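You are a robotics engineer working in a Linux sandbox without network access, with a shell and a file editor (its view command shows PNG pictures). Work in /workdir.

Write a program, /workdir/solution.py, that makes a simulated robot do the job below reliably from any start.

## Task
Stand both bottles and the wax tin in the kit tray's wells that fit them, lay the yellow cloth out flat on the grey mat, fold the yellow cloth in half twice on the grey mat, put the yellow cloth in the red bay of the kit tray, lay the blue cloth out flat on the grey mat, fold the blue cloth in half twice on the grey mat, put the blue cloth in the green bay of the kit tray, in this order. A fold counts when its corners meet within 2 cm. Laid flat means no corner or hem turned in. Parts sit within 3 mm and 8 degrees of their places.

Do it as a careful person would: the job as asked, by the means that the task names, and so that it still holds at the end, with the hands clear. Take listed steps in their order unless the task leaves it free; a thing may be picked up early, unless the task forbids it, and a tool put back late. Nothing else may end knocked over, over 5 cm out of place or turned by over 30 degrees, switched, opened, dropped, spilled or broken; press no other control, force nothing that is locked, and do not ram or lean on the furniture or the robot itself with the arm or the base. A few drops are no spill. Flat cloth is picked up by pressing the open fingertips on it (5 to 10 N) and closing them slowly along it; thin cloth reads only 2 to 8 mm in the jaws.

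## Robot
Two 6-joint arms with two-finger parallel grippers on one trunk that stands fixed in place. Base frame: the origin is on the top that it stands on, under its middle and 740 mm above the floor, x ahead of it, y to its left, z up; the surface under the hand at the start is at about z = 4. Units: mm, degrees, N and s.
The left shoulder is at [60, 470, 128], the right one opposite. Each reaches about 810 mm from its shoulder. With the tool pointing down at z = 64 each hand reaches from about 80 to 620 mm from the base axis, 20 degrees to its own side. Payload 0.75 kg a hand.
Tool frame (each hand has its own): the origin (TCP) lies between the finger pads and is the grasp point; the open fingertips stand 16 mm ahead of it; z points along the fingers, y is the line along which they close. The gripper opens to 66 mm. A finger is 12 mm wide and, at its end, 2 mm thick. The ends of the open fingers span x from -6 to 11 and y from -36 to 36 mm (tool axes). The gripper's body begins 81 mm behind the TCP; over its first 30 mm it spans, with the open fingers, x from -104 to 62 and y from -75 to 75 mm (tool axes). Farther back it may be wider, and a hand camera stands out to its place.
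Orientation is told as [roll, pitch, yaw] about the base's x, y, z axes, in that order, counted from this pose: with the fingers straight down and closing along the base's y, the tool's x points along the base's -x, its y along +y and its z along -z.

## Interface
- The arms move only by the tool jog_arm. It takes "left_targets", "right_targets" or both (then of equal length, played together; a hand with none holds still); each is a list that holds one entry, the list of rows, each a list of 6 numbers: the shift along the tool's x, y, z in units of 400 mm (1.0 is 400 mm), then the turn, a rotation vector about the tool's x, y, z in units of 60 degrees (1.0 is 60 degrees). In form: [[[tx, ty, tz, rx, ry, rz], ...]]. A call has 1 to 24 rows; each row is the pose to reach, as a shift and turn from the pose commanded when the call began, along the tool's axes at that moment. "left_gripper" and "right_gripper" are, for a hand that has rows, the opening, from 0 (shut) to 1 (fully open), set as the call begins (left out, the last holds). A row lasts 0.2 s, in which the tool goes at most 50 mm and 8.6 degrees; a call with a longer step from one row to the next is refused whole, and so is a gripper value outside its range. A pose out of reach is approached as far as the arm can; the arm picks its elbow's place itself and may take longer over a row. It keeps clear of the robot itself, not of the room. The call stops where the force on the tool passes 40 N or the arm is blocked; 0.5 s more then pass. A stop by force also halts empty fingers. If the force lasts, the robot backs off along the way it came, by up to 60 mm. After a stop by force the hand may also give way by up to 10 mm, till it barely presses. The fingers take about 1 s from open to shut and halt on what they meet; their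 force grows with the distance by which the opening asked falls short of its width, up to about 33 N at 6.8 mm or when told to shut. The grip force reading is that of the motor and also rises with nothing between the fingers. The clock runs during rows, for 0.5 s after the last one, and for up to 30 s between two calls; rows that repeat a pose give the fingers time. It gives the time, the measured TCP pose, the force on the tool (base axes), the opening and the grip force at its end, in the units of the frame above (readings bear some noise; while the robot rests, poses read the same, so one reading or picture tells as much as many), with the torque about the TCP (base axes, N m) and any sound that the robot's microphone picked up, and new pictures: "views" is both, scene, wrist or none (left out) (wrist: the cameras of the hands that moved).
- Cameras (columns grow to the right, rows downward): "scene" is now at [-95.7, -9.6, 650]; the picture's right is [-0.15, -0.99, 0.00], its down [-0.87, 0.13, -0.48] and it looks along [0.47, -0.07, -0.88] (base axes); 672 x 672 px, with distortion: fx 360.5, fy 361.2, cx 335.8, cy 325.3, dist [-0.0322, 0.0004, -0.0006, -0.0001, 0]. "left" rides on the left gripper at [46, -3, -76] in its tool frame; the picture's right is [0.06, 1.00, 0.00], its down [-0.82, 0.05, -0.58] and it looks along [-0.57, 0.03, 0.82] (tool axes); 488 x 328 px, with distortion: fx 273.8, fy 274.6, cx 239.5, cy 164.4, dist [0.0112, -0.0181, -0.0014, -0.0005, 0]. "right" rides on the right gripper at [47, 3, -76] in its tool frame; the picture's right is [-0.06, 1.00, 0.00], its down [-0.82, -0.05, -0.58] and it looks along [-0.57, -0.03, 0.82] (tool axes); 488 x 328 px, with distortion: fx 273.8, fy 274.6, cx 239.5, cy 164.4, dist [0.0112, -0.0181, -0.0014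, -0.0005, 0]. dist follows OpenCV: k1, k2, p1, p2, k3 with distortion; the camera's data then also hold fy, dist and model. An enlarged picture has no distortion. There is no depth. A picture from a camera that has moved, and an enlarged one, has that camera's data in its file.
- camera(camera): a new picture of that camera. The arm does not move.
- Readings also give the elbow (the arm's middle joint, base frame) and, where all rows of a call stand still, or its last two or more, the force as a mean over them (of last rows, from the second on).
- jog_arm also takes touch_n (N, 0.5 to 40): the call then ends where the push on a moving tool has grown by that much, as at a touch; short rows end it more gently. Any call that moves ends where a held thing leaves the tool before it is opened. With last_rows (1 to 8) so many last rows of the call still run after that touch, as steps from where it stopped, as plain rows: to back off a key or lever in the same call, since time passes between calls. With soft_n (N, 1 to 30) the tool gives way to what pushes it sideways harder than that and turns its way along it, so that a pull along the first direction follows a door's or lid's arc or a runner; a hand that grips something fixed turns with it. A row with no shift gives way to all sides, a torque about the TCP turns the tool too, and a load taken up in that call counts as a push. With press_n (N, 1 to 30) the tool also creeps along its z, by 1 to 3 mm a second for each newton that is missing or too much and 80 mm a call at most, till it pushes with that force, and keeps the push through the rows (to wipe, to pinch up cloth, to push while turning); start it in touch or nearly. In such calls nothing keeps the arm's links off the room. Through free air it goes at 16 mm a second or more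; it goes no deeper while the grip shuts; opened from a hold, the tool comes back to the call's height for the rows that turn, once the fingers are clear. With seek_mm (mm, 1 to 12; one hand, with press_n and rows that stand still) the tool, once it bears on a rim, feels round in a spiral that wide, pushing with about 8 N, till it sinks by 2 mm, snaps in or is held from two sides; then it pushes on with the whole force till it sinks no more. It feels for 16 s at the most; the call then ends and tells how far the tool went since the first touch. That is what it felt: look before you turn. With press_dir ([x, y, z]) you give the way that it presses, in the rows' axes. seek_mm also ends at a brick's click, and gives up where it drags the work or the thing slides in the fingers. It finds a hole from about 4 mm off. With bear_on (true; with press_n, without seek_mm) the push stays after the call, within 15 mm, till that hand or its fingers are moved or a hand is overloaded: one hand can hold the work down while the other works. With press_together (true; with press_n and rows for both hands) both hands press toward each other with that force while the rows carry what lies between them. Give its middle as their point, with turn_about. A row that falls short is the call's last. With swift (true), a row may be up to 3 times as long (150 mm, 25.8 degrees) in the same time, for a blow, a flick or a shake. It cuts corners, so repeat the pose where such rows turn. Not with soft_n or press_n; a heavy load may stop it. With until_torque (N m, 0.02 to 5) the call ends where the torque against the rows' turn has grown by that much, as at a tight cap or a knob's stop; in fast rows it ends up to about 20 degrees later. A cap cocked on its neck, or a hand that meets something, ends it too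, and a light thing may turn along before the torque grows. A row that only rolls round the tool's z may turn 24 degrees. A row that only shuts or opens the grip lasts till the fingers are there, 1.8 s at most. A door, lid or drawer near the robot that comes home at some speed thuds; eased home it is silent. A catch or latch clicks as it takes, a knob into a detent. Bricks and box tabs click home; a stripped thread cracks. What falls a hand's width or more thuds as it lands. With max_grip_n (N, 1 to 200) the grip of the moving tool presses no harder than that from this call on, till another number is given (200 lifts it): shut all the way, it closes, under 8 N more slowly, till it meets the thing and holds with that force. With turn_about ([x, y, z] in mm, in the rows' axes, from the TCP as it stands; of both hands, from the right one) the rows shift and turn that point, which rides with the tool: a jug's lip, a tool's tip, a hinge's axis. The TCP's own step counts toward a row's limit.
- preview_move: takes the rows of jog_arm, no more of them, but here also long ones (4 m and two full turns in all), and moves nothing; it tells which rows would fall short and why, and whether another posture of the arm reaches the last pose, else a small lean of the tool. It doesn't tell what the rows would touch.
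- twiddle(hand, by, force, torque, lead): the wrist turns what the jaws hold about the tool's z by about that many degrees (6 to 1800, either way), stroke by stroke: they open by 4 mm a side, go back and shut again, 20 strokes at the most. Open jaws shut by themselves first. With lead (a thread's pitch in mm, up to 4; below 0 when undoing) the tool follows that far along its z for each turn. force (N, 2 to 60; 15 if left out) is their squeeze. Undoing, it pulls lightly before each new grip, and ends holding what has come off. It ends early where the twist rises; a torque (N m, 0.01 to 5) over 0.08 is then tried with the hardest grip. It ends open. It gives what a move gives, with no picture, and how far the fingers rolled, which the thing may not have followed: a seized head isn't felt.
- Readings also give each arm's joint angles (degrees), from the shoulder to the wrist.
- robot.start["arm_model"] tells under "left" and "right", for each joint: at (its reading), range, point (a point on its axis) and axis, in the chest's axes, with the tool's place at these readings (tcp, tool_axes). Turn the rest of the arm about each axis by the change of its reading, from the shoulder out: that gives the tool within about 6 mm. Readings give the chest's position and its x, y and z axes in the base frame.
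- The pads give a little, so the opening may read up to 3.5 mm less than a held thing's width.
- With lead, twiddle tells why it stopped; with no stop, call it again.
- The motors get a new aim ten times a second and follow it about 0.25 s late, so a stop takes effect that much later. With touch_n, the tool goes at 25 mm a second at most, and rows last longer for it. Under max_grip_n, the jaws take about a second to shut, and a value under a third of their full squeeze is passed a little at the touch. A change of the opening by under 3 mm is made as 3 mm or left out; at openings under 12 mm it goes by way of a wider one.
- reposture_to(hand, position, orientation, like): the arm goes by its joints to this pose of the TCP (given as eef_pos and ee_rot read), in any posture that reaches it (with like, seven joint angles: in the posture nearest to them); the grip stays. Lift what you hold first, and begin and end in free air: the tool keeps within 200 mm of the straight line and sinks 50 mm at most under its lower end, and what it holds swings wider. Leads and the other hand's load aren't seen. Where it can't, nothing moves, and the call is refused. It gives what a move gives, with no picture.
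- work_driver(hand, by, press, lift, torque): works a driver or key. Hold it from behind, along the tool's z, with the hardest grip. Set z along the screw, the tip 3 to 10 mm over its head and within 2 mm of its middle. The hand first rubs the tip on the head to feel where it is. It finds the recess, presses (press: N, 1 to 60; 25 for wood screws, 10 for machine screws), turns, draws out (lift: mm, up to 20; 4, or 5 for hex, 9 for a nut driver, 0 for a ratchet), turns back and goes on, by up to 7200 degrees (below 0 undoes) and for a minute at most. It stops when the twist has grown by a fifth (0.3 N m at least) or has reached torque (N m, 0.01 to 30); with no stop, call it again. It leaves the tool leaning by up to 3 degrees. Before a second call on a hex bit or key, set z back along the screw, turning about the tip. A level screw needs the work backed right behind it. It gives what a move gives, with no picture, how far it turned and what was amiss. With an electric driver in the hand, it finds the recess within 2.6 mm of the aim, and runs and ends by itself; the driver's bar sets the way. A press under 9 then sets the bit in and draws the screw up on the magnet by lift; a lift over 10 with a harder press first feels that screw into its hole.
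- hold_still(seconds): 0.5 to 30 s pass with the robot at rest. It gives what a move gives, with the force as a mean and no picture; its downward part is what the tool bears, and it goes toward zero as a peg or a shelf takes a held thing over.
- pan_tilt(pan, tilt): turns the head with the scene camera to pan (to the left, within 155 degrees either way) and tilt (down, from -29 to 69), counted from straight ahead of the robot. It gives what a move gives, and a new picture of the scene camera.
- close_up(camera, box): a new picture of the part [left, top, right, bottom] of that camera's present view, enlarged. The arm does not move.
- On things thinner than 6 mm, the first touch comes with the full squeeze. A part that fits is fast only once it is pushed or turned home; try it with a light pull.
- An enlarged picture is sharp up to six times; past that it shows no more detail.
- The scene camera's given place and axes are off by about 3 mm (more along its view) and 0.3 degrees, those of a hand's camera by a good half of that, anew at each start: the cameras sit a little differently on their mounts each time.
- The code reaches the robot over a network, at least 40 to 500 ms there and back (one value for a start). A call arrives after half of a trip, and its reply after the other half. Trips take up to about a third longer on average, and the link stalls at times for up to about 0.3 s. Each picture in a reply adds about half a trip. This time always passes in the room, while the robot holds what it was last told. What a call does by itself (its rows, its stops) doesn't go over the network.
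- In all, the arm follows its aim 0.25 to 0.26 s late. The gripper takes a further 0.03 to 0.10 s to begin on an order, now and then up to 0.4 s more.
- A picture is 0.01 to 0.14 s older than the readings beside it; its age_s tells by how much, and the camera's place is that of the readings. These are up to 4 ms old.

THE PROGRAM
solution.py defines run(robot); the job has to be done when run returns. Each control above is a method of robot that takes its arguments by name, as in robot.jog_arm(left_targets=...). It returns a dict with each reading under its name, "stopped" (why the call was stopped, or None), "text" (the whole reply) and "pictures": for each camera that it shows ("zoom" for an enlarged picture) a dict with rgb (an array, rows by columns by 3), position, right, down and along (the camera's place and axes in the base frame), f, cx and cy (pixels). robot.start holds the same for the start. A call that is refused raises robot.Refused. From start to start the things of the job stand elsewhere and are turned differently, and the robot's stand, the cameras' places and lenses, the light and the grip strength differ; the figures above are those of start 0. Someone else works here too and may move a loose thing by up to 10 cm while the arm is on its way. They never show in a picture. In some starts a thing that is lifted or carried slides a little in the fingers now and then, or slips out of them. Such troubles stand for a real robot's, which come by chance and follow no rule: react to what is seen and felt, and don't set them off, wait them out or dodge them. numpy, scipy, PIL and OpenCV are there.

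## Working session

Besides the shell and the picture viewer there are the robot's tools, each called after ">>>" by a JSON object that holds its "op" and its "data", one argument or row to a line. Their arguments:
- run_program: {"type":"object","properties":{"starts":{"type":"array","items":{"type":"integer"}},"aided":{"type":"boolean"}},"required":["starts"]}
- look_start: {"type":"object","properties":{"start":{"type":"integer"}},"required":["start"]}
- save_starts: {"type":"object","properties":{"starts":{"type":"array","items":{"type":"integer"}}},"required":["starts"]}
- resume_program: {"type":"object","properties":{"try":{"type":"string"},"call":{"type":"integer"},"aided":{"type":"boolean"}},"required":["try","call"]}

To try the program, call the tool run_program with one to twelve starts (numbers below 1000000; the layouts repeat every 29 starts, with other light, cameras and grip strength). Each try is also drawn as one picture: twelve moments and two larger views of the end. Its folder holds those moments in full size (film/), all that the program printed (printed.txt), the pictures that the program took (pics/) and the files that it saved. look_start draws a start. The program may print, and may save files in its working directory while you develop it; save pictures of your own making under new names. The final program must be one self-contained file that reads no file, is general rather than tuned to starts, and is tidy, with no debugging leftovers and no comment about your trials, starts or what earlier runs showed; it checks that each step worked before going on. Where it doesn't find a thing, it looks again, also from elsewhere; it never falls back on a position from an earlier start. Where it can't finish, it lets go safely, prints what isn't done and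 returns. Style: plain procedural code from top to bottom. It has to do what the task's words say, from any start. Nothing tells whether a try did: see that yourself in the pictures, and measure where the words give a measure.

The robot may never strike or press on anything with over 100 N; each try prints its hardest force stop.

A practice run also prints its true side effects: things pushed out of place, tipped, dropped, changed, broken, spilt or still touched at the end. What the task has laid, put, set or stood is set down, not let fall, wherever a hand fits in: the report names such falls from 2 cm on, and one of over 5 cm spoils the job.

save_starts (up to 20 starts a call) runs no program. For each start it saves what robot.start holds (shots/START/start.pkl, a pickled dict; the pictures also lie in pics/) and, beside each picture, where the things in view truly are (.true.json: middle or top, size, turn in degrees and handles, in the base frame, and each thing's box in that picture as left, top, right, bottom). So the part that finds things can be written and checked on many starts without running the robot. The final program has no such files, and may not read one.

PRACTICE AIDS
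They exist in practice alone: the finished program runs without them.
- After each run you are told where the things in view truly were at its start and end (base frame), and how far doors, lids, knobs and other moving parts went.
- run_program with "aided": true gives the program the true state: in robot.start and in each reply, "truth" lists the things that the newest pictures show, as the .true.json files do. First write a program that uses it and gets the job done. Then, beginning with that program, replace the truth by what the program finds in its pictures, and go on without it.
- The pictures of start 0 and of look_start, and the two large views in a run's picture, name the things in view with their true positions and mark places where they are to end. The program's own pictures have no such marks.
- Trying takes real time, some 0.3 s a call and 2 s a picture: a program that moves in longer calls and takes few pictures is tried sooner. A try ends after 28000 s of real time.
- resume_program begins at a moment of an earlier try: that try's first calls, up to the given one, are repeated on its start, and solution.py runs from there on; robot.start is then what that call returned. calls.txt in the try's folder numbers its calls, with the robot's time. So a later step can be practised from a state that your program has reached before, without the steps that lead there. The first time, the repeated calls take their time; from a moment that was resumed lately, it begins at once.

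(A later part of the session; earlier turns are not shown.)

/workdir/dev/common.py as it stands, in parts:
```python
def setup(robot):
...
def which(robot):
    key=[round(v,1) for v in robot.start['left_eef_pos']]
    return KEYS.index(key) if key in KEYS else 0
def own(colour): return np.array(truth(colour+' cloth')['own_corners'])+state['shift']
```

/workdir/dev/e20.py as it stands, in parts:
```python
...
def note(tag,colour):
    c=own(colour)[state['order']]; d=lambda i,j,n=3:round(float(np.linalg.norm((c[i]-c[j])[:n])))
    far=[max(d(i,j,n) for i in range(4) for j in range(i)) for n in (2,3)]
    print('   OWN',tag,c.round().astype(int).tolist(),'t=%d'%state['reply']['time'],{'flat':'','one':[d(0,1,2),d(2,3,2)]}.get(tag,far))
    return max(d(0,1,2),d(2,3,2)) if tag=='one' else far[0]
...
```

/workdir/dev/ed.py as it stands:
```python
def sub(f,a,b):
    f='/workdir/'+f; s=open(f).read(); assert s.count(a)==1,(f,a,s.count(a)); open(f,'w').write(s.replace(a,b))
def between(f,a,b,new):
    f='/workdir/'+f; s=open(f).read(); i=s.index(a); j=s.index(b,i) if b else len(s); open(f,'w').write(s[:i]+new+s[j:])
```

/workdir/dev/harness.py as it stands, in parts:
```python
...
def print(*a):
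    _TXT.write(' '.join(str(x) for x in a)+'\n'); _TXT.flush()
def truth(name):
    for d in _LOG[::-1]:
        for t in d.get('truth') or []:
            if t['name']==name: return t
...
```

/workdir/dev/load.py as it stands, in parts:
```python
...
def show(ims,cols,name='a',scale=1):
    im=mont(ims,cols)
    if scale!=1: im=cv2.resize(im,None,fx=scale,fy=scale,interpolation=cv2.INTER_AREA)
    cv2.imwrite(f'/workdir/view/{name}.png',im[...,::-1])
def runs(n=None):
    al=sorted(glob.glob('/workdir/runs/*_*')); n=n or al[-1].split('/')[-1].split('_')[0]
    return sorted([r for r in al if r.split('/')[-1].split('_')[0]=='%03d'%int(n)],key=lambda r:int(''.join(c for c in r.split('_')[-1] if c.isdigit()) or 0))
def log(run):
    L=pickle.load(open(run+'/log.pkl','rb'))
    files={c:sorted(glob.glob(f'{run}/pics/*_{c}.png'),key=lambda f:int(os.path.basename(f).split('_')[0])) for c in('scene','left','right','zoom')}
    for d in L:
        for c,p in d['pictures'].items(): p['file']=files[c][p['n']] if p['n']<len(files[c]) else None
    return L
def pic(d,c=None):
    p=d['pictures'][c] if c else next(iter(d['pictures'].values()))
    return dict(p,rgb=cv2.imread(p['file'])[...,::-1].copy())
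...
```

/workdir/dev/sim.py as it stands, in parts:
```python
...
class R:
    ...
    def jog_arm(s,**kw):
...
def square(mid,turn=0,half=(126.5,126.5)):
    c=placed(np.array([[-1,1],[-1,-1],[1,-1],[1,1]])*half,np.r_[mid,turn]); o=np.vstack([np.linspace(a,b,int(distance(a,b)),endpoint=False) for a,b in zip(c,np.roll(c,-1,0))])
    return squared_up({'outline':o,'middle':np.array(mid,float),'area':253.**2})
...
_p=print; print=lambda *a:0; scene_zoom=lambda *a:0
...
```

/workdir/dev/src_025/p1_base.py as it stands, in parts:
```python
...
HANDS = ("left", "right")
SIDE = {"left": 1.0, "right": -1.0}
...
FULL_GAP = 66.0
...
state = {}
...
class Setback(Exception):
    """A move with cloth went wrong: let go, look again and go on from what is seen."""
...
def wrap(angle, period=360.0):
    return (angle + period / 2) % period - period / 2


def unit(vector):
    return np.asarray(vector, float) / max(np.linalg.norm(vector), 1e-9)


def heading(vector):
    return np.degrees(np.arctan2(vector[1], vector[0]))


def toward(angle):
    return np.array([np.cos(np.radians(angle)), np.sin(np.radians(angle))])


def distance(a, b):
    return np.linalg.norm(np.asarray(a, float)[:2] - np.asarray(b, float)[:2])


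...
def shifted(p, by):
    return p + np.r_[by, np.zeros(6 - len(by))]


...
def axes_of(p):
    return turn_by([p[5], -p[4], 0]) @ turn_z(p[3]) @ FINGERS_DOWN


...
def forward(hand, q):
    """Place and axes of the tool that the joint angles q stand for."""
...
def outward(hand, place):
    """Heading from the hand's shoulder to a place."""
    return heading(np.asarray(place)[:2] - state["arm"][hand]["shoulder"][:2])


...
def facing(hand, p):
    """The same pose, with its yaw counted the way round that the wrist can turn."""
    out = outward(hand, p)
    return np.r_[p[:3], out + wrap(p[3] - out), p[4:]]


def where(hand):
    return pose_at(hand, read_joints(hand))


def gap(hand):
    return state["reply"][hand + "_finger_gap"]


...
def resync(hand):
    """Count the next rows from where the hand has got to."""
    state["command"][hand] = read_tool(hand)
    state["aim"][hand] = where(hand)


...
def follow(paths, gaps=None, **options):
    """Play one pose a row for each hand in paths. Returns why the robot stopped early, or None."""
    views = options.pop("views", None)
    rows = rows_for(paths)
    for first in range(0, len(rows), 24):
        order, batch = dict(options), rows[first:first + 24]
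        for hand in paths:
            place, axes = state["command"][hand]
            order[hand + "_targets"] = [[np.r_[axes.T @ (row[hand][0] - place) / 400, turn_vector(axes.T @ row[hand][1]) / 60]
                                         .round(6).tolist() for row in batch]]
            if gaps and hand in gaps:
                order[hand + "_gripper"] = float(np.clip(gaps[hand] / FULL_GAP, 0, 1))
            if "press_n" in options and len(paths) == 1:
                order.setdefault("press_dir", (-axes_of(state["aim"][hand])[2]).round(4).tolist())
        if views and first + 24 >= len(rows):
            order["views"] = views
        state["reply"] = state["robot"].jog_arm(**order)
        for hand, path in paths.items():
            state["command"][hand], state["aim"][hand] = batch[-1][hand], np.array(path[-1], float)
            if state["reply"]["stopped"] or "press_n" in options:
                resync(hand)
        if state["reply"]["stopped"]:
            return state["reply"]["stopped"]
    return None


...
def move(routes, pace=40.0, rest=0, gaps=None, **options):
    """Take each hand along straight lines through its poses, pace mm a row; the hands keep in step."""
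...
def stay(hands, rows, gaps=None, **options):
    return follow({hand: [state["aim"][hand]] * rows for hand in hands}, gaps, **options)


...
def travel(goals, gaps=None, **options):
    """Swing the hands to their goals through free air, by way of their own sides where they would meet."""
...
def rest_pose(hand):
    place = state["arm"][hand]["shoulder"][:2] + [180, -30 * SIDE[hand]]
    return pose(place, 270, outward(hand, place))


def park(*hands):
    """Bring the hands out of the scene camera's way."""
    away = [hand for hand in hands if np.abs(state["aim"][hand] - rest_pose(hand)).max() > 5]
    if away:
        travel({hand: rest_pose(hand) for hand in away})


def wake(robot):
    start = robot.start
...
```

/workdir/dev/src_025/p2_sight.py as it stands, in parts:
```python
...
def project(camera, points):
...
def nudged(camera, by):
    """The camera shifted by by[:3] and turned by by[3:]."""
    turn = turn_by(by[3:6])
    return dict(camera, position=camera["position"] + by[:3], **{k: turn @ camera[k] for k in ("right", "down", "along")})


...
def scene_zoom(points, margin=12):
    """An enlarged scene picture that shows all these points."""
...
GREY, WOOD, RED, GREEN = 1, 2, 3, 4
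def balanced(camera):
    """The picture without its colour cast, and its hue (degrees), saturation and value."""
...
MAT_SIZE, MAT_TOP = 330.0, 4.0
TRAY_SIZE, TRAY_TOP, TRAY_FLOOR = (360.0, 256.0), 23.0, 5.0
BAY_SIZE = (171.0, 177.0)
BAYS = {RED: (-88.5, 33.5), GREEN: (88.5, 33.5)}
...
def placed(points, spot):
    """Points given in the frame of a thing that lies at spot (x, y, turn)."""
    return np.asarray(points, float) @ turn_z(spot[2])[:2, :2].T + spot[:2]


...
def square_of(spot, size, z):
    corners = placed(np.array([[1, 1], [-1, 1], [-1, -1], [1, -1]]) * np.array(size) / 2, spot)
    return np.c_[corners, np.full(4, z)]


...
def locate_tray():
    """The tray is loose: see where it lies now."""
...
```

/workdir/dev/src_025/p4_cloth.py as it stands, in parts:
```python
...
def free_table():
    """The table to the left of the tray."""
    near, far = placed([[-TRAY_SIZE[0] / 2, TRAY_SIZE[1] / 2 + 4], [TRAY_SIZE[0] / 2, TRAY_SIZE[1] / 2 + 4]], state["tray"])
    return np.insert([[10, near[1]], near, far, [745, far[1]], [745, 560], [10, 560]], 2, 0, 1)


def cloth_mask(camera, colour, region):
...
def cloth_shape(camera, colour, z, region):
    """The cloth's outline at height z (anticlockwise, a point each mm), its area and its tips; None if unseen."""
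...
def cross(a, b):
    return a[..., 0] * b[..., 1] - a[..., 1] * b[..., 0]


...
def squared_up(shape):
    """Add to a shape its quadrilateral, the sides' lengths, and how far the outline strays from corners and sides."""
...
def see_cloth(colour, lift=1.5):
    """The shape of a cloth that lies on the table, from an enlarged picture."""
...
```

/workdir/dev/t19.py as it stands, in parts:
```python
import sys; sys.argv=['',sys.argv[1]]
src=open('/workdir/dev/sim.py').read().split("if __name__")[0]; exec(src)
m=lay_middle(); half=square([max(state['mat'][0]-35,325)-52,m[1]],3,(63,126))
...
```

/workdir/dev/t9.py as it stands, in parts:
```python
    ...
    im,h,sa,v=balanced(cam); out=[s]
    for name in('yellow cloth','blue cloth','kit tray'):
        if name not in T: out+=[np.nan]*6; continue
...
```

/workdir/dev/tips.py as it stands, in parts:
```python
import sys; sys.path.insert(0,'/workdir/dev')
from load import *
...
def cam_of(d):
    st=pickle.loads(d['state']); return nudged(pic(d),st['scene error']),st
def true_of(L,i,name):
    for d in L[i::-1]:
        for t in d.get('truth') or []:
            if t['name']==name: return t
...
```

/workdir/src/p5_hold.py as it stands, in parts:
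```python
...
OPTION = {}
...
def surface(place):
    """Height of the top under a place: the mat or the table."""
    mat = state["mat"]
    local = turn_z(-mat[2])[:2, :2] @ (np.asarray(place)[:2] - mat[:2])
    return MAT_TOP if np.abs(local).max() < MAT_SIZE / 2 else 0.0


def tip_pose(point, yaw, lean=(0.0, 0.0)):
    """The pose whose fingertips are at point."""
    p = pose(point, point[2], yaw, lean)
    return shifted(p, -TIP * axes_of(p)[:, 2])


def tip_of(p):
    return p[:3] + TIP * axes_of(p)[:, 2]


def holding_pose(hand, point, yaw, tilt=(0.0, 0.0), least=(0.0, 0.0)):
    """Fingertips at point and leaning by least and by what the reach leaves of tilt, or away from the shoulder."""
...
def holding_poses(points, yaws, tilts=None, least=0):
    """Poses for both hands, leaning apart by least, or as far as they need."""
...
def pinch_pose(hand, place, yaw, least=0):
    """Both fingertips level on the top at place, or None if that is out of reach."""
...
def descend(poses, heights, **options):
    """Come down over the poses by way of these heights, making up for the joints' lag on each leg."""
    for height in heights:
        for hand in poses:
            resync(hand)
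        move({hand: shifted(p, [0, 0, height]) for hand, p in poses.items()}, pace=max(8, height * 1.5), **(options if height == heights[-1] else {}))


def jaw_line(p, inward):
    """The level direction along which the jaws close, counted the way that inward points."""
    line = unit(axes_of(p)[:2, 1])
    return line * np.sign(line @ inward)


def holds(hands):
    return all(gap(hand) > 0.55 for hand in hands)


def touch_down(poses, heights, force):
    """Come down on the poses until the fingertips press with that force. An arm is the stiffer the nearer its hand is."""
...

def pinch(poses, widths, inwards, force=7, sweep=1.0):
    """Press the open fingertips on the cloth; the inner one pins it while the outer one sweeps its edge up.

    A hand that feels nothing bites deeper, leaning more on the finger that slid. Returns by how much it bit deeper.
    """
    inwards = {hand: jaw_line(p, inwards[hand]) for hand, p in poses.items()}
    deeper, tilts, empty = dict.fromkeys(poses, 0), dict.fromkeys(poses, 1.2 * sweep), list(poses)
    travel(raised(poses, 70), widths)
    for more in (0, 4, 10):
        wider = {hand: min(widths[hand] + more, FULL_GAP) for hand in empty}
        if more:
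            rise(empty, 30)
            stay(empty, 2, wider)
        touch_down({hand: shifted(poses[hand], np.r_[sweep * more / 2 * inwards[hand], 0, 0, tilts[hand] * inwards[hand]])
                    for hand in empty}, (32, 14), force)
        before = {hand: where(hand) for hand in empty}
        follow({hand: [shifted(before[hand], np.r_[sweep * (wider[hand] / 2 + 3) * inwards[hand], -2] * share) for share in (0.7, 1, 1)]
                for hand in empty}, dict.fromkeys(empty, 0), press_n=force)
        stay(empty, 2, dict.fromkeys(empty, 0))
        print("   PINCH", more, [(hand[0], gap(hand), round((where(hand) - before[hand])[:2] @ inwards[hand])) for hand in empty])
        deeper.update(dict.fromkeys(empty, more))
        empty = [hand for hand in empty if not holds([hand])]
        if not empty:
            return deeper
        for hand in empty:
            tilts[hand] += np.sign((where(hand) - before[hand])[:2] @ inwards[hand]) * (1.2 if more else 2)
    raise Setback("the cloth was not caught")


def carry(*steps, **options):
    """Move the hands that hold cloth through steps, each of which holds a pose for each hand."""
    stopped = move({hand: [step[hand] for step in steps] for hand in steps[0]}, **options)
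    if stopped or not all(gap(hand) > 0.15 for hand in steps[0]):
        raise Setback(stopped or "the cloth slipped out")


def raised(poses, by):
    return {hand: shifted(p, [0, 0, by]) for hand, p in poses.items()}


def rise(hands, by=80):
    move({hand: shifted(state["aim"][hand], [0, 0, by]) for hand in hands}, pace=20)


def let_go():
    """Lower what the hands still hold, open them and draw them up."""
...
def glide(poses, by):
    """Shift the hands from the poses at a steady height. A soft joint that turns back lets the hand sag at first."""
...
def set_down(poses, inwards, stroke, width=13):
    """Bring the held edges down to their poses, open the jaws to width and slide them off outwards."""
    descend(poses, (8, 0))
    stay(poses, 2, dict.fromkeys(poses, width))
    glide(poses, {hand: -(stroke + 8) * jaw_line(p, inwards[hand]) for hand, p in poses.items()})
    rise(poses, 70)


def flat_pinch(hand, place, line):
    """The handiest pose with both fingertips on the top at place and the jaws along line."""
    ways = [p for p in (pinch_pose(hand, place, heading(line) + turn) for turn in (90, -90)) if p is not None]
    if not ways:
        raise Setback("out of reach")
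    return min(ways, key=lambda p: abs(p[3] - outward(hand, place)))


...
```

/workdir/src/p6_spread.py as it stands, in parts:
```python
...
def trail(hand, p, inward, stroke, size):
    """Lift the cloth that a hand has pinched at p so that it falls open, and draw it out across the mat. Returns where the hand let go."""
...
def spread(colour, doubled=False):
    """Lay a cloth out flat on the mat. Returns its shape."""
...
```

```bash
cd /workdir; cat > dev/v3.py <<'E'
import sys; sys.path.insert(0,'/workdir/dev')
from tips import *
ims=[]
for s,i in (('25',561),('29',660),('29',659)):
    r=[r for r in runs('026') if r.split('start')[-1]==s][0]; L=log(r); d=L[i]
    cam=pic(d); st=pickle.loads(d['state']); cam=nudged(cam,st['scene error']); state.update(st)
    im,h,sa,v=balanced(cam); m=cloth_mask(cam,'blue',free_table())
    t=true_of(L,i,'blue cloth'); px=project(cam,(np.array(t['centre'])+st['shift'])[None])[0].astype(int)
    w=(slice(px[1]-8,px[1]+8),slice(px[0]-8,px[0]+8)); print(s,cam['rgb'][w].mean((0,1)),im[w].mean((0,1)),h[w].mean(),sa[w].mean(),v[w].mean())
    ims+= [cv2.resize(cam['rgb'],(330,330)),cv2.resize(np.repeat(m[...,None],3,2).astype(np.uint8)*255,(330,330))]
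show(ims,4)
E
python3 dev/v3.py
```

```text
25 [117.5  119.38 122.06] [122.09 119.55 120.52] 290.8653 0.021261992 0.47880632
29 [115.6  115.98 116.1 ] [120.02 115.84 115.11] 11.669555 0.040933043 0.47066894
29 [125.62 125.84 126.19] [126.98 124.97 128.68] 272.34686 0.02887157 0.50464374
```

View /workdir/view/a.png

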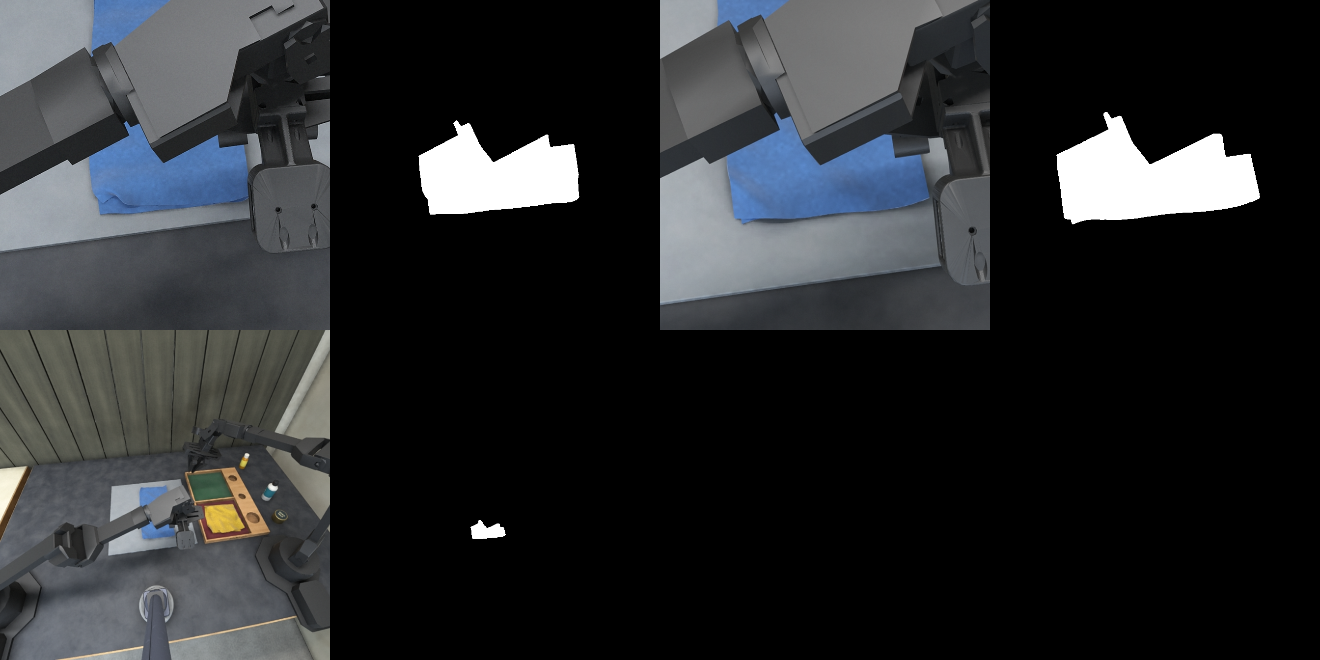

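```bash
cd /workdir; grep -E "^#(55[5-9]) " runs/026_start25/log.txt | cut -c1-420; grep -E "^#(65[3-4]) " runs/026_start29/log.txt | cut -c1-420; grep -h -o "STOP.*" runs/02[456]_*/log.txt | sed -E 's/row [0-9]+/row N/' | cut -c1-110 | sort | uniq -c | sort -rn | head
```

```text
#555 drape>set_down>glide>move  t=1009.8 w=1 |l n2 [ 252.4  -93.8   28.3 -182.5   10.5   -0.8] F[-5.7, 19.0, -1.3] g13.1/0.0 |r n2 [ 483.9 -109.9   29.1   -2.9    1.4   24.7] F[14.6, 10.0, -3.6] g13.4/0.1
#556 drape>set_down>glide>move  t=1011.0 w=2 |l n2 [ 254.6 -103.4   29.1 -182.    10.6   -0.5] F[-5.1, 19.8, 1.2] g13.1/0.2 |r n2 [ 483.8 -119.1   27.5   -2.2    1.5   25. ] F[13.6, 10.0, -3.5] g13.4/0.0
#557 drape>set_down>rise>move  t=1012.5 w=2 |l n4 [ 252.1  -96.2   77.7 -182.5   10.     1.3] F[0.0, -3.5, -5.5] g13.1/0.0 |r n4 [ 480.  -121.4   93.7   -2.1    1.    25.1] F[1.1, 0.7, -5.9] g13.4/0.0
#558 attempt>see_cloth>park>travel  t=1014.6 w=1 |l n24 [ 252.   -96.3   79.1 -182.4   10.     1.3] F[1.3, -2.1, -5.7] g13.1/0.0 |r n24 [ 464.6 -182.5  154.2    1.8    2.1   21.8] F[12.7, 6.8, -0.5] g13.4/0.0
#559 attempt>see_cloth>park>travel  t=1015.6 w=1 |l n8 [ 253.   -96.7   91.3 -182.    10.2    0.3] F[-1.1, 2.2, -1.0] g13.1/0.0 |r n8 [ 451.1 -191.9  153.8    1.9    1.6   21. ] F[13.4, 6.8, 1.0] g13.4/0.1
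#653 attempt>see_cloth>park>travel  t=1105.0 w=1 |l n24 [ 224.3  -99.8   81.3 -180.9    7.1    0.6] F[1.5, -6.2, -4.1] g12.7/0.0 |r n24 [ 440.8 -180.   151.6    2.8    0.8   22.1] F[10.9, 6.9, -1.3] g12.7/0.0
#654 attempt>see_cloth>park>travel  t=1105.9 w=1 |l n8 [ 224.3  -99.8   81.3 -180.7    7.1    0.6] F[2.6, -12.4, -2.2] g12.7/0.0 |r n8 [ 428.2 -189.7  151.9    2.8    0.4   21.1] F[10.2, 7.8, 0.1] g12.7/0.1
    123 STOP stopped in row N (left hand): the arm was blocked (hand on the other arm); the commanded pose is now the 
     37 STOP stopped in row N (right hand): the arm was blocked (hand on the other arm); the commanded pose is now the
     16 STOP stopped in row N (right hand): the force on the tool passed its limit at 40 N (the readings are from afte
     12 STOP stopped in row N (left hand): the arm was blocked (arm near the other arm); the commanded pose is now the
      7 STOP stopped in row N (left hand): the force on the tool passed its limit at 40 N (the readings are from after
      5 STOP stopped in row N (right hand): the held thing left the tool; the commanded pose is now the measured one
      4 STOP stopped in row N (left hand): the arm was blocked; the commanded pose is now the measured one
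      3 STOP stopped in row N (right hand): the arm was blocked; the commanded pose is now the measured one
      2 STOP stopped in row N (left hand): the held thing left the tool; the commanded pose is now the measured one
      1 STOP stopped in row N (right hand): the force on the tool passed its limit at 43 N (the readings are from afte
```

```bash
cd /workdir; grep -E "^ *55[789]\b" runs/026_start25/calls.txt | cut -c1-600; python3 - <<'E'
import pickle,numpy as np,glob
np.set_printoptions(precision=3,suppress=True,linewidth=200)
L=pickle.load(open('/workdir/runs/026_start25/log.pkl','rb'))
for i in (557,558,559):
    d=L[i]; print(i,d['time'],d['left_joint angles'],d['right_joint angles'],d['stopped'],[k for k in d if k not in L[556]])
print(np.array(L[558]['args']['left_targets'][0])[[0,1,5,8,9,10,11,23]]); print(np.array(L[558]['args']['right_targets'][0])[[0,1,5,8,9,10,11,23]])
# how often does a call end early without a stop
n=0
for r in sorted(glob.glob('/workdir/runs/026_*')):
    L=pickle.load(open(r+'/log.pkl','rb'))
    for a,d in zip(L,L[1:]):
        if d['what']=='jog_arm' and a.get('time') and not d['stopped']:
            rows=max(len(d['args'].get(h+'_targets',[[]])[0]) for h in ('left','right'))
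            if d['time']-a['time']<0.2*rows+0.3: print(r[-2:],rows,round(d['time']-a['time'],1),d['stack'][-4:])
E
```

```text
557 1012.5 s jog_arm
558 1014.6 s jog_arm
559 1015.6 s jog_arm
557 1012.5 [73.6, 62.0, 0.0, 16.4, -8.4, 101.3, -111.7] [32.7, 30.7, 0.0, 75.3, 23.3, 60.9, 27.9] None []
558 1014.6 [73.6, 61.9, 0.0, 16.3, -8.4, 101.3, -111.7] [28.6, 19.2, 0.0, 81.0, 19.3, 68.0, 23.5] None ['left hand out of reach, approached as far as the arm can']
559 1015.6 [73.5, 62.0, 0.0, 13.8, -8.4, 102.7, -111.7] [28.6, 16.5, 0.0, 85.0, 18.9, 67.5, 23.3] None ['left hand out of reach, approached as far as the arm can']
[[ 0.     0.     0.     0.     0.     0.   ]
 [ 0.     0.     0.     0.     0.     0.   ]
 [ 0.103 -0.078 -0.064  0.012 -0.013 -0.204]
 [ 0.231 -0.222 -0.156  0.03  -0.029 -0.511]
 [ 0.266 -0.276 -0.185  0.037 -0.034 -0.614]
 [ 0.295 -0.331 -0.213  0.044 -0.038 -0.716]
 [ 0.32  -0.389 -0.24   0.051 -0.042 -0.819]
 [ 0.256 -1.068 -0.449  0.152 -0.072 -2.051]]
[[ 0.005 -0.016 -0.04   0.012 -0.002 -0.015]
 [ 0.011 -0.033 -0.079  0.025 -0.003 -0.029]
 [ 0.049 -0.108 -0.227  0.079 -0.008 -0.081]
 [ 0.09  -0.17  -0.33   0.123 -0.01  -0.114]
 [ 0.106 -0.191 -0.363  0.138 -0.01  -0.124]
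 [ 0.123 -0.213 -0.394  0.153 -0.01  -0.133]
 [ 0.141 -0.235 -0.424  0.168 -0.01  -0.142]
 [ 0.43  -0.502 -0.695  0.355  0.018 -0.199]]
25 24 2.1 ['see_cloth', 'park', 'travel', 'follow']
25 8 1.0 ['see_cloth', 'park', 'travel', 'follow']
25 3 0.9 ['touch_down', 'descend', 'move', 'follow']
25 9 1.0 ['pinch', 'touch_down', 'move', 'follow']
25 9 1.0 ['pinch', 'touch_down', 'move', 'follow']
25 11 1.0 ['pinch', 'touch_down', 'move', 'follow']
29 24 1.9 ['see_cloth', 'park', 'travel', 'follow']
29 8 0.9 ['see_cloth', 'park', 'travel', 'follow']
30 4 1.1 ['set_down', 'rise', 'move', 'follow']
```

```bash
cd /workdir; cp -r src dev/src_026; cat dev/ed.py; cat > /tmp/ed1.py <<'E'
import sys; sys.path.insert(0,'/workdir/dev')
from ed import sub, between
sub('p1_base.py','''        state["reply"] = state["robot"].jog_arm(**order)
        for hand, path in paths.items():
            state["command"][hand], state["aim"][hand] = batch[-1][hand], np.array(path[-1], float)
            if state["reply"]["stopped"] or "press_n" in options:
                resync(hand)
        if state["reply"]["stopped"]:
            return state["reply"]["stopped"]
''','''        state["reply"] = state["robot"].jog_arm(**order)
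        stopped = state["reply"]["stopped"] or ("out of reach" if "hand out of reach" in state["reply"]["text"] else None)
        for hand, path in paths.items():
            state["command"][hand], state["aim"][hand] = batch[-1][hand], np.array(path[-1], float)
            if stopped or "press_n" in options:
                resync(hand)
        if stopped:
            return stopped
''')
sub('p1_base.py','''    away = [hand for hand in hands if np.abs(state["aim"][hand] - rest_pose(hand)).max() > 5]
    if away:
        travel({hand: rest_pose(hand) for hand in away})
''','''    away = [hand for hand in hands if np.abs(state["aim"][hand] - rest_pose(hand)).max() > 5]
    if away and travel({hand: rest_pose(hand) for hand in away}):
        for hand in 2 * sorted(away, key=lambda hand: -SIDE[hand] * where(hand)[1]):
            move({hand: shifted(state["aim"][hand], [0, 0, np.clip(200 - where(hand)[2], 1, 60)])})
            travel({hand: rest_pose(hand)})
''')
sub('p5_hold.py','''def pinch(poses, widths, inwards, force=7, sweep=1.0):''','''def braced(hand, p):
    """The pose from which a hand yields to p as it presses: it slips and tips away from its shoulder."""
    back = -0.45 * (distance(p, state["arm"][hand]["shoulder"]) / 520) ** 5 * toward(outward(hand, p))
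    return shifted(p, np.r_[3.5 * back, 0, 0, back])


def pinch(poses, widths, inwards, force=7, sweep=1.0, bites=(0, 4, 10)):''')
sub('p5_hold.py','''    for more in (0, 4, 10):''','''    for more in bites:''')
sub('p5_hold.py','''        touch_down({hand: shifted(poses[hand], np.r_[''','''        touch_down({hand: shifted(braced(hand, poses[hand]), np.r_[''')
sub('p5_hold.py','''        print("   PINCH", more, [(hand[0], gap(hand), round((where(hand) - before[hand])[:2] @ inwards[hand])) for hand in empty])''',
'''        print("   PINCH", more, [(hand[0], gap(hand), round((where(hand) - before[hand])[:2] @ inwards[hand]), "at %.1f z %.1f tilt %.1f" % ((before[hand] - poses[hand])[:2] @ inwards[hand], tip_of(before[hand])[2], np.degrees(axes_of(before[hand])[2, 1] * np.sign(axes_of(before[hand])[:2, 1] @ inwards[hand])))) for hand in empty])''')
E
python3 /tmp/ed1.py
cat > src/p7_fold.py <<'E'


# ---------------------------------------------------------------- folding and stowing a cloth

def span_along(shape, place, way):
    """How far the cloth reaches from place along way, backward and forward."""
    offset = shape["outline"] - place
    along = offset[np.abs(cross(way, offset)) < 6] @ way
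    if not len(along):
        raise Setback("the cloth is not where it was")
    return np.array([np.median(along[along < along.min() + 10]), np.median(along[along > along.max() - 10])])


def edge_at(shape, place, inward):
    """Where the line through place along inward enters the cloth."""
    return place + inward * span_along(shape, place, inward)[0]


def fold_flat(shape):
    """Lift the flat cloth by its middle line, so that its halves hang together, and draw it down with the fold away from the robot."""
    near_left, near_right, far_right, far_left = shape["corners"]
    back = unit(near_left + near_right - far_left - far_right)
    middles = {"left": (near_left + far_left) / 2, "right": (near_right + far_right) / 2}
    inwards = {hand: unit(middles[other] - middles[hand]) for hand, other in zip(HANDS, HANDS[::-1])}
    places = {hand: edge_at(shape, middles[hand], inwards[hand]) + 14 * inwards[hand] for hand in HANDS}
    grips = {hand: pinch_pose(hand, places[hand], heading(inwards[hand])) for hand in HANDS}
    if any(p is None for p in grips.values()):
        raise Setback("out of reach")
    pinch(grips, dict.fromkeys(HANDS, OPTION["pleat"]), dict.fromkeys(HANDS, back), 10, 0, (0,))
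    middle, half, turn = np.mean(list(places.values()), 0), distance(*places.values()) / 2, wrap(180 - heading(back))

    def held(centre, z, share=1.0, tilt=0.0):
        return holding_poses({hand: np.r_[centre + SIDE[hand] * half * toward(90 - (1 - share) * turn), MAT_TOP + z] for hand in HANDS},
                             {hand: p[3] + share * turn for hand, p in grips.items()}, dict.fromkeys(HANDS, np.array([-tilt, 0])))

    back, hang = np.array([-1, 0]), 125 - OPTION["pleat"] / 2
    end = np.array([max(state["mat"][0] - 140, 215) + hang, state["mat"][1] - 20])
    start = end + (hang + 70) * back
    carry(held(middle, 70, 0), pace=15)
    for hand in HANDS:
        resync(hand)
    carry(held(middle, hang + 45, 0), held(start + 8 * back, hang + 45), pace=15, rest=2)
    for hand in HANDS:
        resync(hand)
    downs = held(end, 9, 1, 25)
    carry(held(start, hang + 16), held(end + (hang + 8) * back, hang - 16), held(end + 0.64 * hang * back, 0.6 * hang, 1, 8),
          held(end + 32 * back, 34, 1, 18), raised(downs, 12), pace=15)
    set_down(downs, dict.fromkeys(HANDS, back), 20)


def scoop(edge, inward, tilt, depth=34):
    """Take all layers of an edge with the right hand. Returns the hand's pose, and the place of the cloth that it pins."""
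    p = flat_pinch("right", edge + inward * (depth - 8) / 2, inward)
    deeper = pinch({"right": shifted(p, np.r_[0, 0, 0, 0, (tilt - 1.2) * inward])}, {"right": depth + 8}, {"right": inward}, 10)["right"]
    return p, edge + (depth + deeper) * inward


def fold_again(shape):
    """Lay one end of the folded cloth on its other end."""
    near_left, near_right, far_right, far_left = shape["corners"]
    start, end = near_right + OPTION["from"] * unit(far_right - near_right), near_left + OPTION["from"] * unit(far_left - near_left)
    if OPTION["way"] == "R":
        start, end = end, start
    way = unit(end - start)
    start, end = edge_at(shape, start, way), edge_at(shape, end, -way)
    p, held = scoop(start, way, OPTION["tilt"])
    depth = distance(start, held)
    goal = end - (depth - OPTION["over"]) * way
    tilt = 28 if OPTION["way"] == "R" else 0

    def swung(share, z):
        place = held + (1 - np.cos(np.pi * share)) / 2 * (goal - held)
        return {"right": holding_pose("right", np.r_[place, MAT_TOP + z], p[3], -tilt * np.clip(2 * share - 0.5, 0, 1) * way)}

    down = swung(1, OPTION["low"] + (3 if tilt else 0))
    carry(*[swung(share, 6 + 0.44 * distance(held, goal) * np.sin(np.pi * share)) for share in (0.12, 0.25, 0.37, 0.5, 0.63, 0.75)],
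          raised(down, 22), pace=15)
    width = 13 if tilt else OPTION["open"]
    descend(down, (8, 0), views="wrist")
    watch("down", down)
    stay(down, 4, {"right": width}, views="wrist")
    glide(down, {"right": (depth + width / 2 + 2) * way})
    stay(down, 1, views="wrist")
    watch("off", down)
    rise(down, 70)


def even_up(shape, corner, hand, top):
    """Close the fingers on the open corner from both sides, which brings its four tips into line."""
    inward = unit(shape["corners"].mean(0) - shape["corners"][corner])
    across = toward(heading(inward) + 90)
    tip = shape["outline"][np.argmin(shape["outline"] @ inward)]
    for depth in range(OPTION["nose"], 8, -2):
        reach = span_along(shape, tip + (depth + 6) * inward, across)
        if np.ptp(reach) < 62:
            break
    place = tip + depth * inward + reach.mean() * across
    p = flat_pinch(hand, place, across)
    p = shifted(p, [0, 0, top - surface(place)])
    print("   NOSE", depth, np.ptp(reach).round())
    pinch({hand: p}, {hand: FULL_GAP}, {hand: across}, 5, 0, (0,))
    stay([hand], 1, views="wrist")
    note("nose", state["colour"])
    resync(hand)
    if OPTION["free"] == "lift":
        descend({hand: raised({hand: p}, 4)[hand]}, (10, 0))
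        stay([hand], 3, {hand: 14})
    else:
        stay([hand], 5, {hand: 50}, press_n=2)
    rise([hand], 70)


def stow(shape, felt):
    """Take the folded cloth by the side that faces its bay, and draw it in."""
    middle, bay = shape["corners"].mean(0), placed(BAYS[felt], state["tray"])
    back = unit(middle - bay)
    p, held = scoop(edge_at(shape, middle, back), back, 6)
    end = bay - back * (distance(middle, held) + OPTION["in"])
    carry({"right": holding_pose("right", np.r_[held - 25 * back, 55], p[3])}, {"right": holding_pose("right", np.r_[end + 130 * back, 72], p[3])}, pace=15)
    resync("right")
    down = facing("right", tip_pose(np.r_[end, TRAY_FLOOR + 12], p[3], -10 * back))
    carry({"right": holding_pose("right", np.r_[end + 60 * back, 62], p[3])}, raised({"right": down}, 20), pace=15)
    set_down({"right": down}, {"right": back}, 24, 26)


def see_stowed(colour, felt):
    """The shape of a cloth in or over its bay, or None."""
    park(*HANDS)
    locate_tray()
    bay = np.r_[placed(BAYS[felt], state["tray"]), state["tray"][2]]
    region = square_of(bay, np.array(BAY_SIZE) + 50, TRAY_TOP)
    shape = cloth_shape(scene_zoom(region), colour, TRAY_FLOOR + 6, region)
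    return shape and squared_up(shape)


def take_back(shape, size):
    """Take a cloth out of its bay by a pleat, and trail it across the mat."""
    line = toward(state["tray"][2] + 90)
    p = shifted(flat_pinch("right", shape["middle"], line), [0, 0, TRAY_FLOOR + 4])
    pinch({"right": p}, {"right": 44}, {"right": line}, 4, 0)
    trail("right", p, line, 20, size)
E
cat dev/sim.py | head -70
```

```text
def sub(f,a,b):
    f='/workdir/'+f; s=open(f).read(); assert s.count(a)==1,(f,a,s.count(a)); open(f,'w').write(s.replace(a,b))
def between(f,a,b,new):
    f='/workdir/'+f; s=open(f).read(); i=s.index(a); j=s.index(b,i) if b else len(s); open(f,'w').write(s[:i]+new+s[j:])
# dry run of planning functions on a logged state
import sys; sys.path.insert(0,'/workdir/dev')
from load import *
exec(open('/workdir/solution.py').read().split('# ======== dev harness')[0])
L=log(runs(20)[int(sys.argv[1])]); i=[i for i,d in enumerate(L) if 'do_cloth' in d['stack']][0]
state.update(pickle.loads(L[i-1]['state'])); state['reply']=[d for d in L[:i] if d['what']=='jog_arm'][-1]
import time
class R:
    rows=0
    def jog_arm(s,**kw):
        r=dict(state['reply'],stopped=None)
        for h in HANDS:
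            if h+'_targets' in kw:
                rows=np.array([[0]*6]+kw[h+'_targets'][0]); st=np.linalg.norm(np.diff(rows[:,:3],axis=0),axis=1).max()*400
                rot=Rotation.from_rotvec(rows[:,3:]*60,degrees=True); tu=np.degrees((rot[:-1].inv()*rot[1:]).magnitude()).max()
                assert st<50 and tu<8.6,(st,tu)
                p,a=state['command'][h]; r[h+'_eef_pos']=p+a@rows[-1,:3]*400; r[h+'_ee_rot']=Rotation.from_matrix(a@rot[-1].as_matrix()@FINGERS_DOWN).as_euler('xyz',degrees=True); r[h+'_finger_gap']=1.5; r[h+'_gripper_force']=30; r[h+'_joint angles']=np.insert(inverse(h,r[h+'_eef_pos'],a@rot[-1].as_matrix())[0],2,0)
                n=len(rows)-1
        old=state['reply']; state['reply']=r; P={h:where(h) for h in HANDS}; state['reply']=old; s.rows+=n
        s.worst=min(s.worst,clearance(P)); s.at=[f.name for f in __import__('traceback').extract_stack()][-5:-1] if s.worst==clearance(P) else getattr(s,'at',0); s.bad+=[(h,P[h].round(),joints_for(h,P[h])[0][3:].round(),round(joints_for(h,P[h])[1])) for h in HANDS if not reachable(h,P[h],0)]
        return r
state['robot']=R(); held_state=lambda:0
def square(mid,turn=0,half=(126.5,126.5)):
    c=placed(np.array([[-1,1],[-1,-1],[1,-1],[1,1]])*half,np.r_[mid,turn]); o=np.vstack([np.linspace(a,b,int(distance(a,b)),endpoint=False) for a,b in zip(c,np.roll(c,-1,0))])
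    return squared_up({'outline':o,'middle':np.array(mid,float),'area':253.**2})
def attempt(name,f):
    r=state['robot']; r.worst=999; r.bad=[]; r.rows=0; t=time.time()
    try: f()
    except Setback as e: _p('SETBACK',e)
    park(*HANDS); _p(name,'clear %.0f'%r.worst,'rows',r.rows,'cpu %.1f'%(time.time()-t),r.bad[:2],r.at if r.worst<12 else '')
_p=print; print=lambda *a:0; scene_zoom=lambda *a:0
if __name__=='__main__':
  for h in HANDS: resync(h)
  _p([(read_joints(h).round(),state['reply'][h+'_joint angles']) for h in HANDS])
  m=lay_middle(); sh=square(m,5); T=corner_tips(sh); _p(state['mat'])
  tent_state=tent_note=lambda *s:0
  OPTION.update(iron=4.5,drag=70,hover=7,surplus=0,bite=40)
  for mid,turn in ((m,5),(m+[25,0],-12),(m-[25,15],12)):
    sh=square(mid,turn)
    attempt('iron',lambda:[iron(corner_tips(sh)[k],'left' if k in(0,3) else 'right',60) for k in range(4)])
    attempt('fold1',lambda:fold_flat(sh))
  cloth_shape=lambda *a:None
  for t,turn in ((7,3),(12,-10),(7,10),(7,-5)):
    half=square([np.clip(340,state['mat'][0]-25,state['mat'][0]+25),-40],turn,(126,63))
    OPTION.update(hover=t); attempt('fold2',lambda:fold_again(half,'yellow'))
  pk=square([340,-50],3,(63,63))
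  for felt in (RED,GREEN):
    attempt('stow',lambda:stow(pk,felt)); attempt('back',lambda:take_back(square(placed(BAYS[felt],state['tray']),0,(63,63)),253))
  for s in (pk,half): attempt('shake',lambda:shake_out(dict(s,tips=corner_tips(s)),253))
  attempt('draw',lambda:draw_out(dict(s,tips=corner_tips(s)),253))Traceback (most recent call last):
  File "/tmp/ed1.py", line 3, in <module>
    sub('p1_base.py','''        state["reply"] = state["robot"].jog_arm(**order)
    ~~~^^^^^^^^^^^^^^^^^^^^^^^^^^^^^^^^^^^^^^^^^^^^^^^^^^^^^^^^^^^^^^^^^^^^^^^^^
            for hand, path in paths.items():
            ^^^^^^^^^^^^^^^^^^^^^^^^^^^^^^^^
    ...<12 lines>...
                return stopped
                ^^^^^^^^^^^^^^
    ''')
    ^^^^
  File "/workdir/dev/ed.py", line 2, in sub
    f='/workdir/'+f; s=open(f).read(); assert s.count(a)==1,(f,a,s.count(a)); open(f,'w').write(s.replace(a,b))
                       ~~~~^^^
FileNotFoundError: [Errno 2] No such file or directory: '/workdir/p1_base.py'
```

```bash
cd /workdir; sed -i -E "s/sub\('p([0-9])_/sub('src\/p\1_/" /tmp/ed1.py; python3 /tmp/ed1.py; cat > /tmp/ed2.py <<'E'
import sys; sys.path.insert(0,'/workdir/dev')
from ed import sub, between
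between('src/p5_hold.py','def pinch(poses','def carry(','''def wait_for_jaws(hands):
    """Wait until the closing fingers have come to rest."""
    for _ in range(5):
        before = [gap(hand) for hand in hands]
        stay(hands, 1, dict.fromkeys(hands, 0))
        if np.abs(np.subtract(before, [gap(hand) for hand in hands])).max() < 0.35:
            return


def pinch(poses, widths, inwards, force=7, sweep=1.0, bites=(0, 4, 10), least=0.55):
    """Press the open fingertips on the cloth; the inner one pins it while the outer one sweeps its edge up.

    A hand that feels less than least tries the next of the bites, leaning more on the finger that slid. Returns each hand's bite.
    """
    inwards = {hand: jaw_line(p, inwards[hand]) for hand, p in poses.items()}
    deeper, tilts, empty = dict.fromkeys(poses, 0), dict.fromkeys(poses, 1.2 * sweep), list(poses)
    travel(raised(poses, 70), widths)
    for again, more in enumerate(bites):
        wider = {hand: min(widths[hand] + more, FULL_GAP) for hand in empty}
        if again:
            rise(empty, 14)
            stay(empty, 2, wider)
        touch_down({hand: shifted(braced(hand, poses[hand]), np.r_[sweep * more / 2 * inwards[hand], 0, 0, tilts[hand] * inwards[hand]])
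                    for hand in empty}, (32, 14), force)
        before = {hand: where(hand) for hand in empty}
        follow({hand: [shifted(before[hand], np.r_[sweep * (wider[hand] / 2 + 3) * inwards[hand], -2] * share) for share in (0.7, 1, 1)]
                for hand in empty}, dict.fromkeys(empty, 0), press_n=force)
        wait_for_jaws(empty)
        print("   PINCH", more, [(hand[0], gap(hand), round((where(hand) - before[hand])[:2] @ inwards[hand]), "at %.1f z %.1f tilt %.1f" % ((before[hand] - poses[hand])[:2] @ inwards[hand], tip_of(before[hand])[2], np.degrees(axes_of(before[hand])[2, 1] * np.sign(axes_of(before[hand])[:2, 1] @ inwards[hand])))) for hand in empty])
        deeper.update(dict.fromkeys(empty, more))
        empty = [hand for hand in empty if gap(hand) < least]
        if not empty:
            return deeper
        for hand in empty:
            tilts[hand] += (1.2 if again else 2) * (1 if holds([hand]) else np.sign((where(hand) - before[hand])[:2] @ inwards[hand]))
    raise Setback("the cloth was not caught")


''')
sub('src/p7_fold.py','def scoop(edge, inward, tilt, depth=34):','def scoop(edge, inward, tilt, least=0.55, depth=34):')
sub('src/p7_fold.py','{"right": inward}, 10)["right"]','{"right": inward}, 10, 1, (0, 0, 4), least)["right"]')
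sub('src/p7_fold.py','scoop(start, way, OPTION["tilt"])','scoop(start, way, OPTION["tilt"], 1.85)')
E
python3 /tmp/ed2.py
cat > dev/e21.py <<'E'
def note(tag,colour):
    if tag=='nose': scene_zoom(np.array([[*(tip_of(where(h))[:2]+[a,b]),z] for h in HANDS if where(h)[2]<100 for a in (-100,100) for b in (-100,100) for z in (0,50)]))
    c=own(colour)[state['order']]; d=lambda i,j,n=3:round(float(np.linalg.norm((c[i]-c[j])[:n])))
    far=[max(d(i,j,n) for i in range(4) for j in range(i)) for n in (2,3)]
    print('   OWN',tag,c.round().astype(int).tolist(),'t=%d'%state['reply']['time'],{'flat':'','one':[d(0,3,2),d(1,2,2)]}.get(tag,far))
    return max(d(0,3,2),d(1,2,2)) if tag=='one' else far[0]
def watch(tag,down):
    c=own(state['colour'])[state['order']]
    print('   WATCH',tag,gap('right'),'off',(tip_of(where('right'))-tip_of(down['right'])).round(1),'lean',down['right'][4:].round(),c.round().astype(int).tolist())
def attempt(colour,felt,doubled):
    shape=spread(colour,doubled)
    c=own(colour); state['order']=[int(np.argmin([distance(p,q) for p in c])) for q in shape['corners']]; note('flat',colour)
    print('   FOLD1'); fold_flat(shape)
    shape=see_cloth(colour,3)
    if note('one',colour)>45: raise Setback('bad fold')
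    print('   FOLD2'); fold_again(shape)
    shape=see_cloth(colour,5)
    if note('two',colour)>70: raise Setback('bad fold')
    corner=0 if OPTION['way']=='L' else 1
    print('   EVEN'); even_up(shape,corner,'left' if corner==0 else 'right',MAT_TOP)
    shape=see_cloth(colour,5); note('even',colour)
    print('   STOW'); locate_tray(); stow(shape,felt); shape=see_stowed(colour,felt); note('bay',colour)
    print('   INBAY',felt,(np.array(truth(colour+' cloth')['corners'])[:,:2]+state['shift'][:2]-placed(BAYS[felt],state['tray'])).round().astype(int).tolist())
    return shape
def run(robot):
    setup(robot); k=which(robot); n=0; shape=None
    for colour,felt,back in (('yellow',RED,0),('blue',GREEN,0),('blue',GREEN,1)):
        state['colour']=colour; doubled=False
        while True:
            if state['reply']['time']>640: return
            OPTION.update({'iron':5.5,'way':'LR'[(k+n)%3==0],'pleat':(44,36)[(k//2+n)%2],'tilt':(3.5,5.5)[(k//4+n)%2],'from':58,'over':0,'low':(8,11)[(k//3+n//2)%2],'open':(13,52,52)[(k//6+n+k//3)%3],
                           'nose':(22,16)[k//2%2],'free':('lift','slide')[(k+n//2)%2],'in':6}); n+=1
            print('   CASE',k,colour,' '.join(f'{a}={b}' for a,b in OPTION.items()))
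            try:
                if back and shape: print('   TAKEBACK'); back=0; take_back(shape,253.)
                locate_tray(); shape=attempt(colour,felt,doubled); break
            except (Setback,robot.Refused) as e:
                print('   SETBACK',e); let_go(); doubled=True
            except GiveUp as e:
                print('   GIVEUP',e); let_go(); return
E
dev/build.sh dev/keys.py dev/resume.py dev/common.py dev/log1.py dev/e21.py
python3 - <<'E'
s=open('/workdir/dev/sim.py').read()
s=s.replace("r=dict(state['reply'],stopped=None)","r=dict(state['reply'],stopped=None,text='')").replace("_finger_gap']=1.5","_finger_gap']=2.1")
s=s[:s.index("  tent_state=tent_note")]+'''  watch=lambda t,d:t=='down' and _p('   down',d['right'].round()); note=lambda *a:0; state['colour']='yellow'
  OPTION.update({'iron':5.5,'pleat':44,'tilt':5.5,'from':58,'over':0,'low':8,'open':52,'nose':22,'free':'lift','in':6})
  for mid,turn in ((m,5),(m+[25,0],-12),(m-[25,15],12)):
    attempt('fold1',lambda:fold_flat(square(mid,turn)))
  x=max(state['mat'][0]-140,215)+63; y=state['mat'][1]-20
  for way in 'LR':
    OPTION['way']=way
    attempt('fold2'+way,lambda:fold_again(square([x,y],2,(63,126))))
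    pk=square([x,y+(63 if way=='L' else -63)],2,(63,63))
    attempt('even',lambda:even_up(pk,0 if way=='L' else 1,'left' if way=='L' else 'right',MAT_TOP))
    for felt in (RED,GREEN): attempt('stow',lambda:stow(pk,felt))
'''
open('/workdir/dev/sim.py','w').write(s)
E
for k in 8 10 5; do python3 dev/sim.py $k 2>&1 | tail -n +2 | cut -c1-220; done
```

```text
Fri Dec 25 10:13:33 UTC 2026
undefined: set()
[394.11 -12.27  -0.02]
fold1 clear 0 rows 107 cpu 0.7 [] ['pinch', 'wait_for_jaws', 'stay', 'follow']
fold1 clear 0 rows 111 cpu 0.8 [] ['pinch', 'wait_for_jaws', 'stay', 'follow']
fold1 clear 0 rows 108 cpu 0.7 [] ['pinch', 'wait_for_jaws', 'stay', 'follow']
   down [309.  59.  28.   2.   1.   3.]
fold2L clear 243 rows 134 cpu 0.5 [('right', array([301.,  87.,  26.,   2.,   1.,   3.]), array([ 2., 96., 63.]), 0), ('right', array([294.,  90.,  23.,   2.,   1.,   3.]), array([ 2., 96., 64.]), 0)] 
even clear 354 rows 54 cpu 0.2 [] 
stow clear 336 rows 80 cpu 0.3 [] 
stow clear 334 rows 86 cpu 0.3 [] 
   down [ 316. -132.   29.    2.   -1.   28.]
fold2R clear 215 rows 85 cpu 0.3 [('right', array([305.,  77.,  53.,   2.,  20.,  -6.]), array([-18.,  99.,  66.]), 0)] 
even clear 413 rows 50 cpu 0.2 [] 
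stow clear 456 rows 66 cpu 0.2 [] 
stow clear 452 rows 76 cpu 0.2 [] 
[341.11 -59.08  -0.09]
fold1 clear 0 rows 108 cpu 0.4 [] ['pinch', 'wait_for_jaws', 'stay', 'follow']
fold1 clear 0 rows 112 cpu 0.5 [] ['pinch', 'wait_for_jaws', 'stay', 'follow']
fold1 clear 0 rows 109 cpu 0.5 [] ['pinch', 'wait_for_jaws', 'stay', 'follow']
   down [270.  13.  28.   2.   0.   0.]
fold2L clear 235 rows 88 cpu 0.2 [] 
even clear 305 rows 58 cpu 0.2 [] 
stow clear 380 rows 76 cpu 0.2 [] 
stow clear 371 rows 82 cpu 0.2 [] 
   down [ 276. -179.   29.    2.   -1.   28.]
fold2R clear 258 rows 79 cpu 0.3 [] 
even clear 455 rows 46 cpu 0.2 [] 
stow clear 500 rows 65 cpu 0.2 [] 
stow clear 491 rows 70 cpu 0.2 [] 
[389.19 -10.23  -0.13]
fold1 clear 0 rows 107 cpu 0.6 [] ['pinch', 'wait_for_jaws', 'stay', 'follow']
fold1 clear 0 rows 112 cpu 0.6 [] ['pinch', 'wait_for_jaws', 'stay', 'follow']
fold1 clear 0 rows 108 cpu 0.5 [] ['pinch', 'wait_for_jaws', 'stay', 'follow']
   down [304.  61.  28.   2.   1.   3.]
fold2L clear 241 rows 135 cpu 0.4 [('right', array([296.,  89.,  26.,   2.,   1.,   3.]), array([ 2., 96., 62.]), 0), ('right', array([289.,  92.,  23.,   2.,   1.,   3.]), array([ 2., 96., 63.]), 0)] 
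even clear 356 rows 54 cpu 0.2 [] 
stow clear 335 rows 79 cpu 0.2 [] 
stow clear 331 rows 85 cpu 0.2 [] 
   down [ 311. -130.   29.    2.   -1.   28.]
fold2R clear 213 rows 85 cpu 0.2 [('right', array([301.,  79.,  53.,   2.,  20.,  -6.]), array([-19.,  99.,  64.]), 0)] 
even clear 411 rows 50 cpu 0.2 [] 
stow clear 454 rows 67 cpu 0.2 [] 
stow clear 449 rows 76 cpu 0.2 [] 
```

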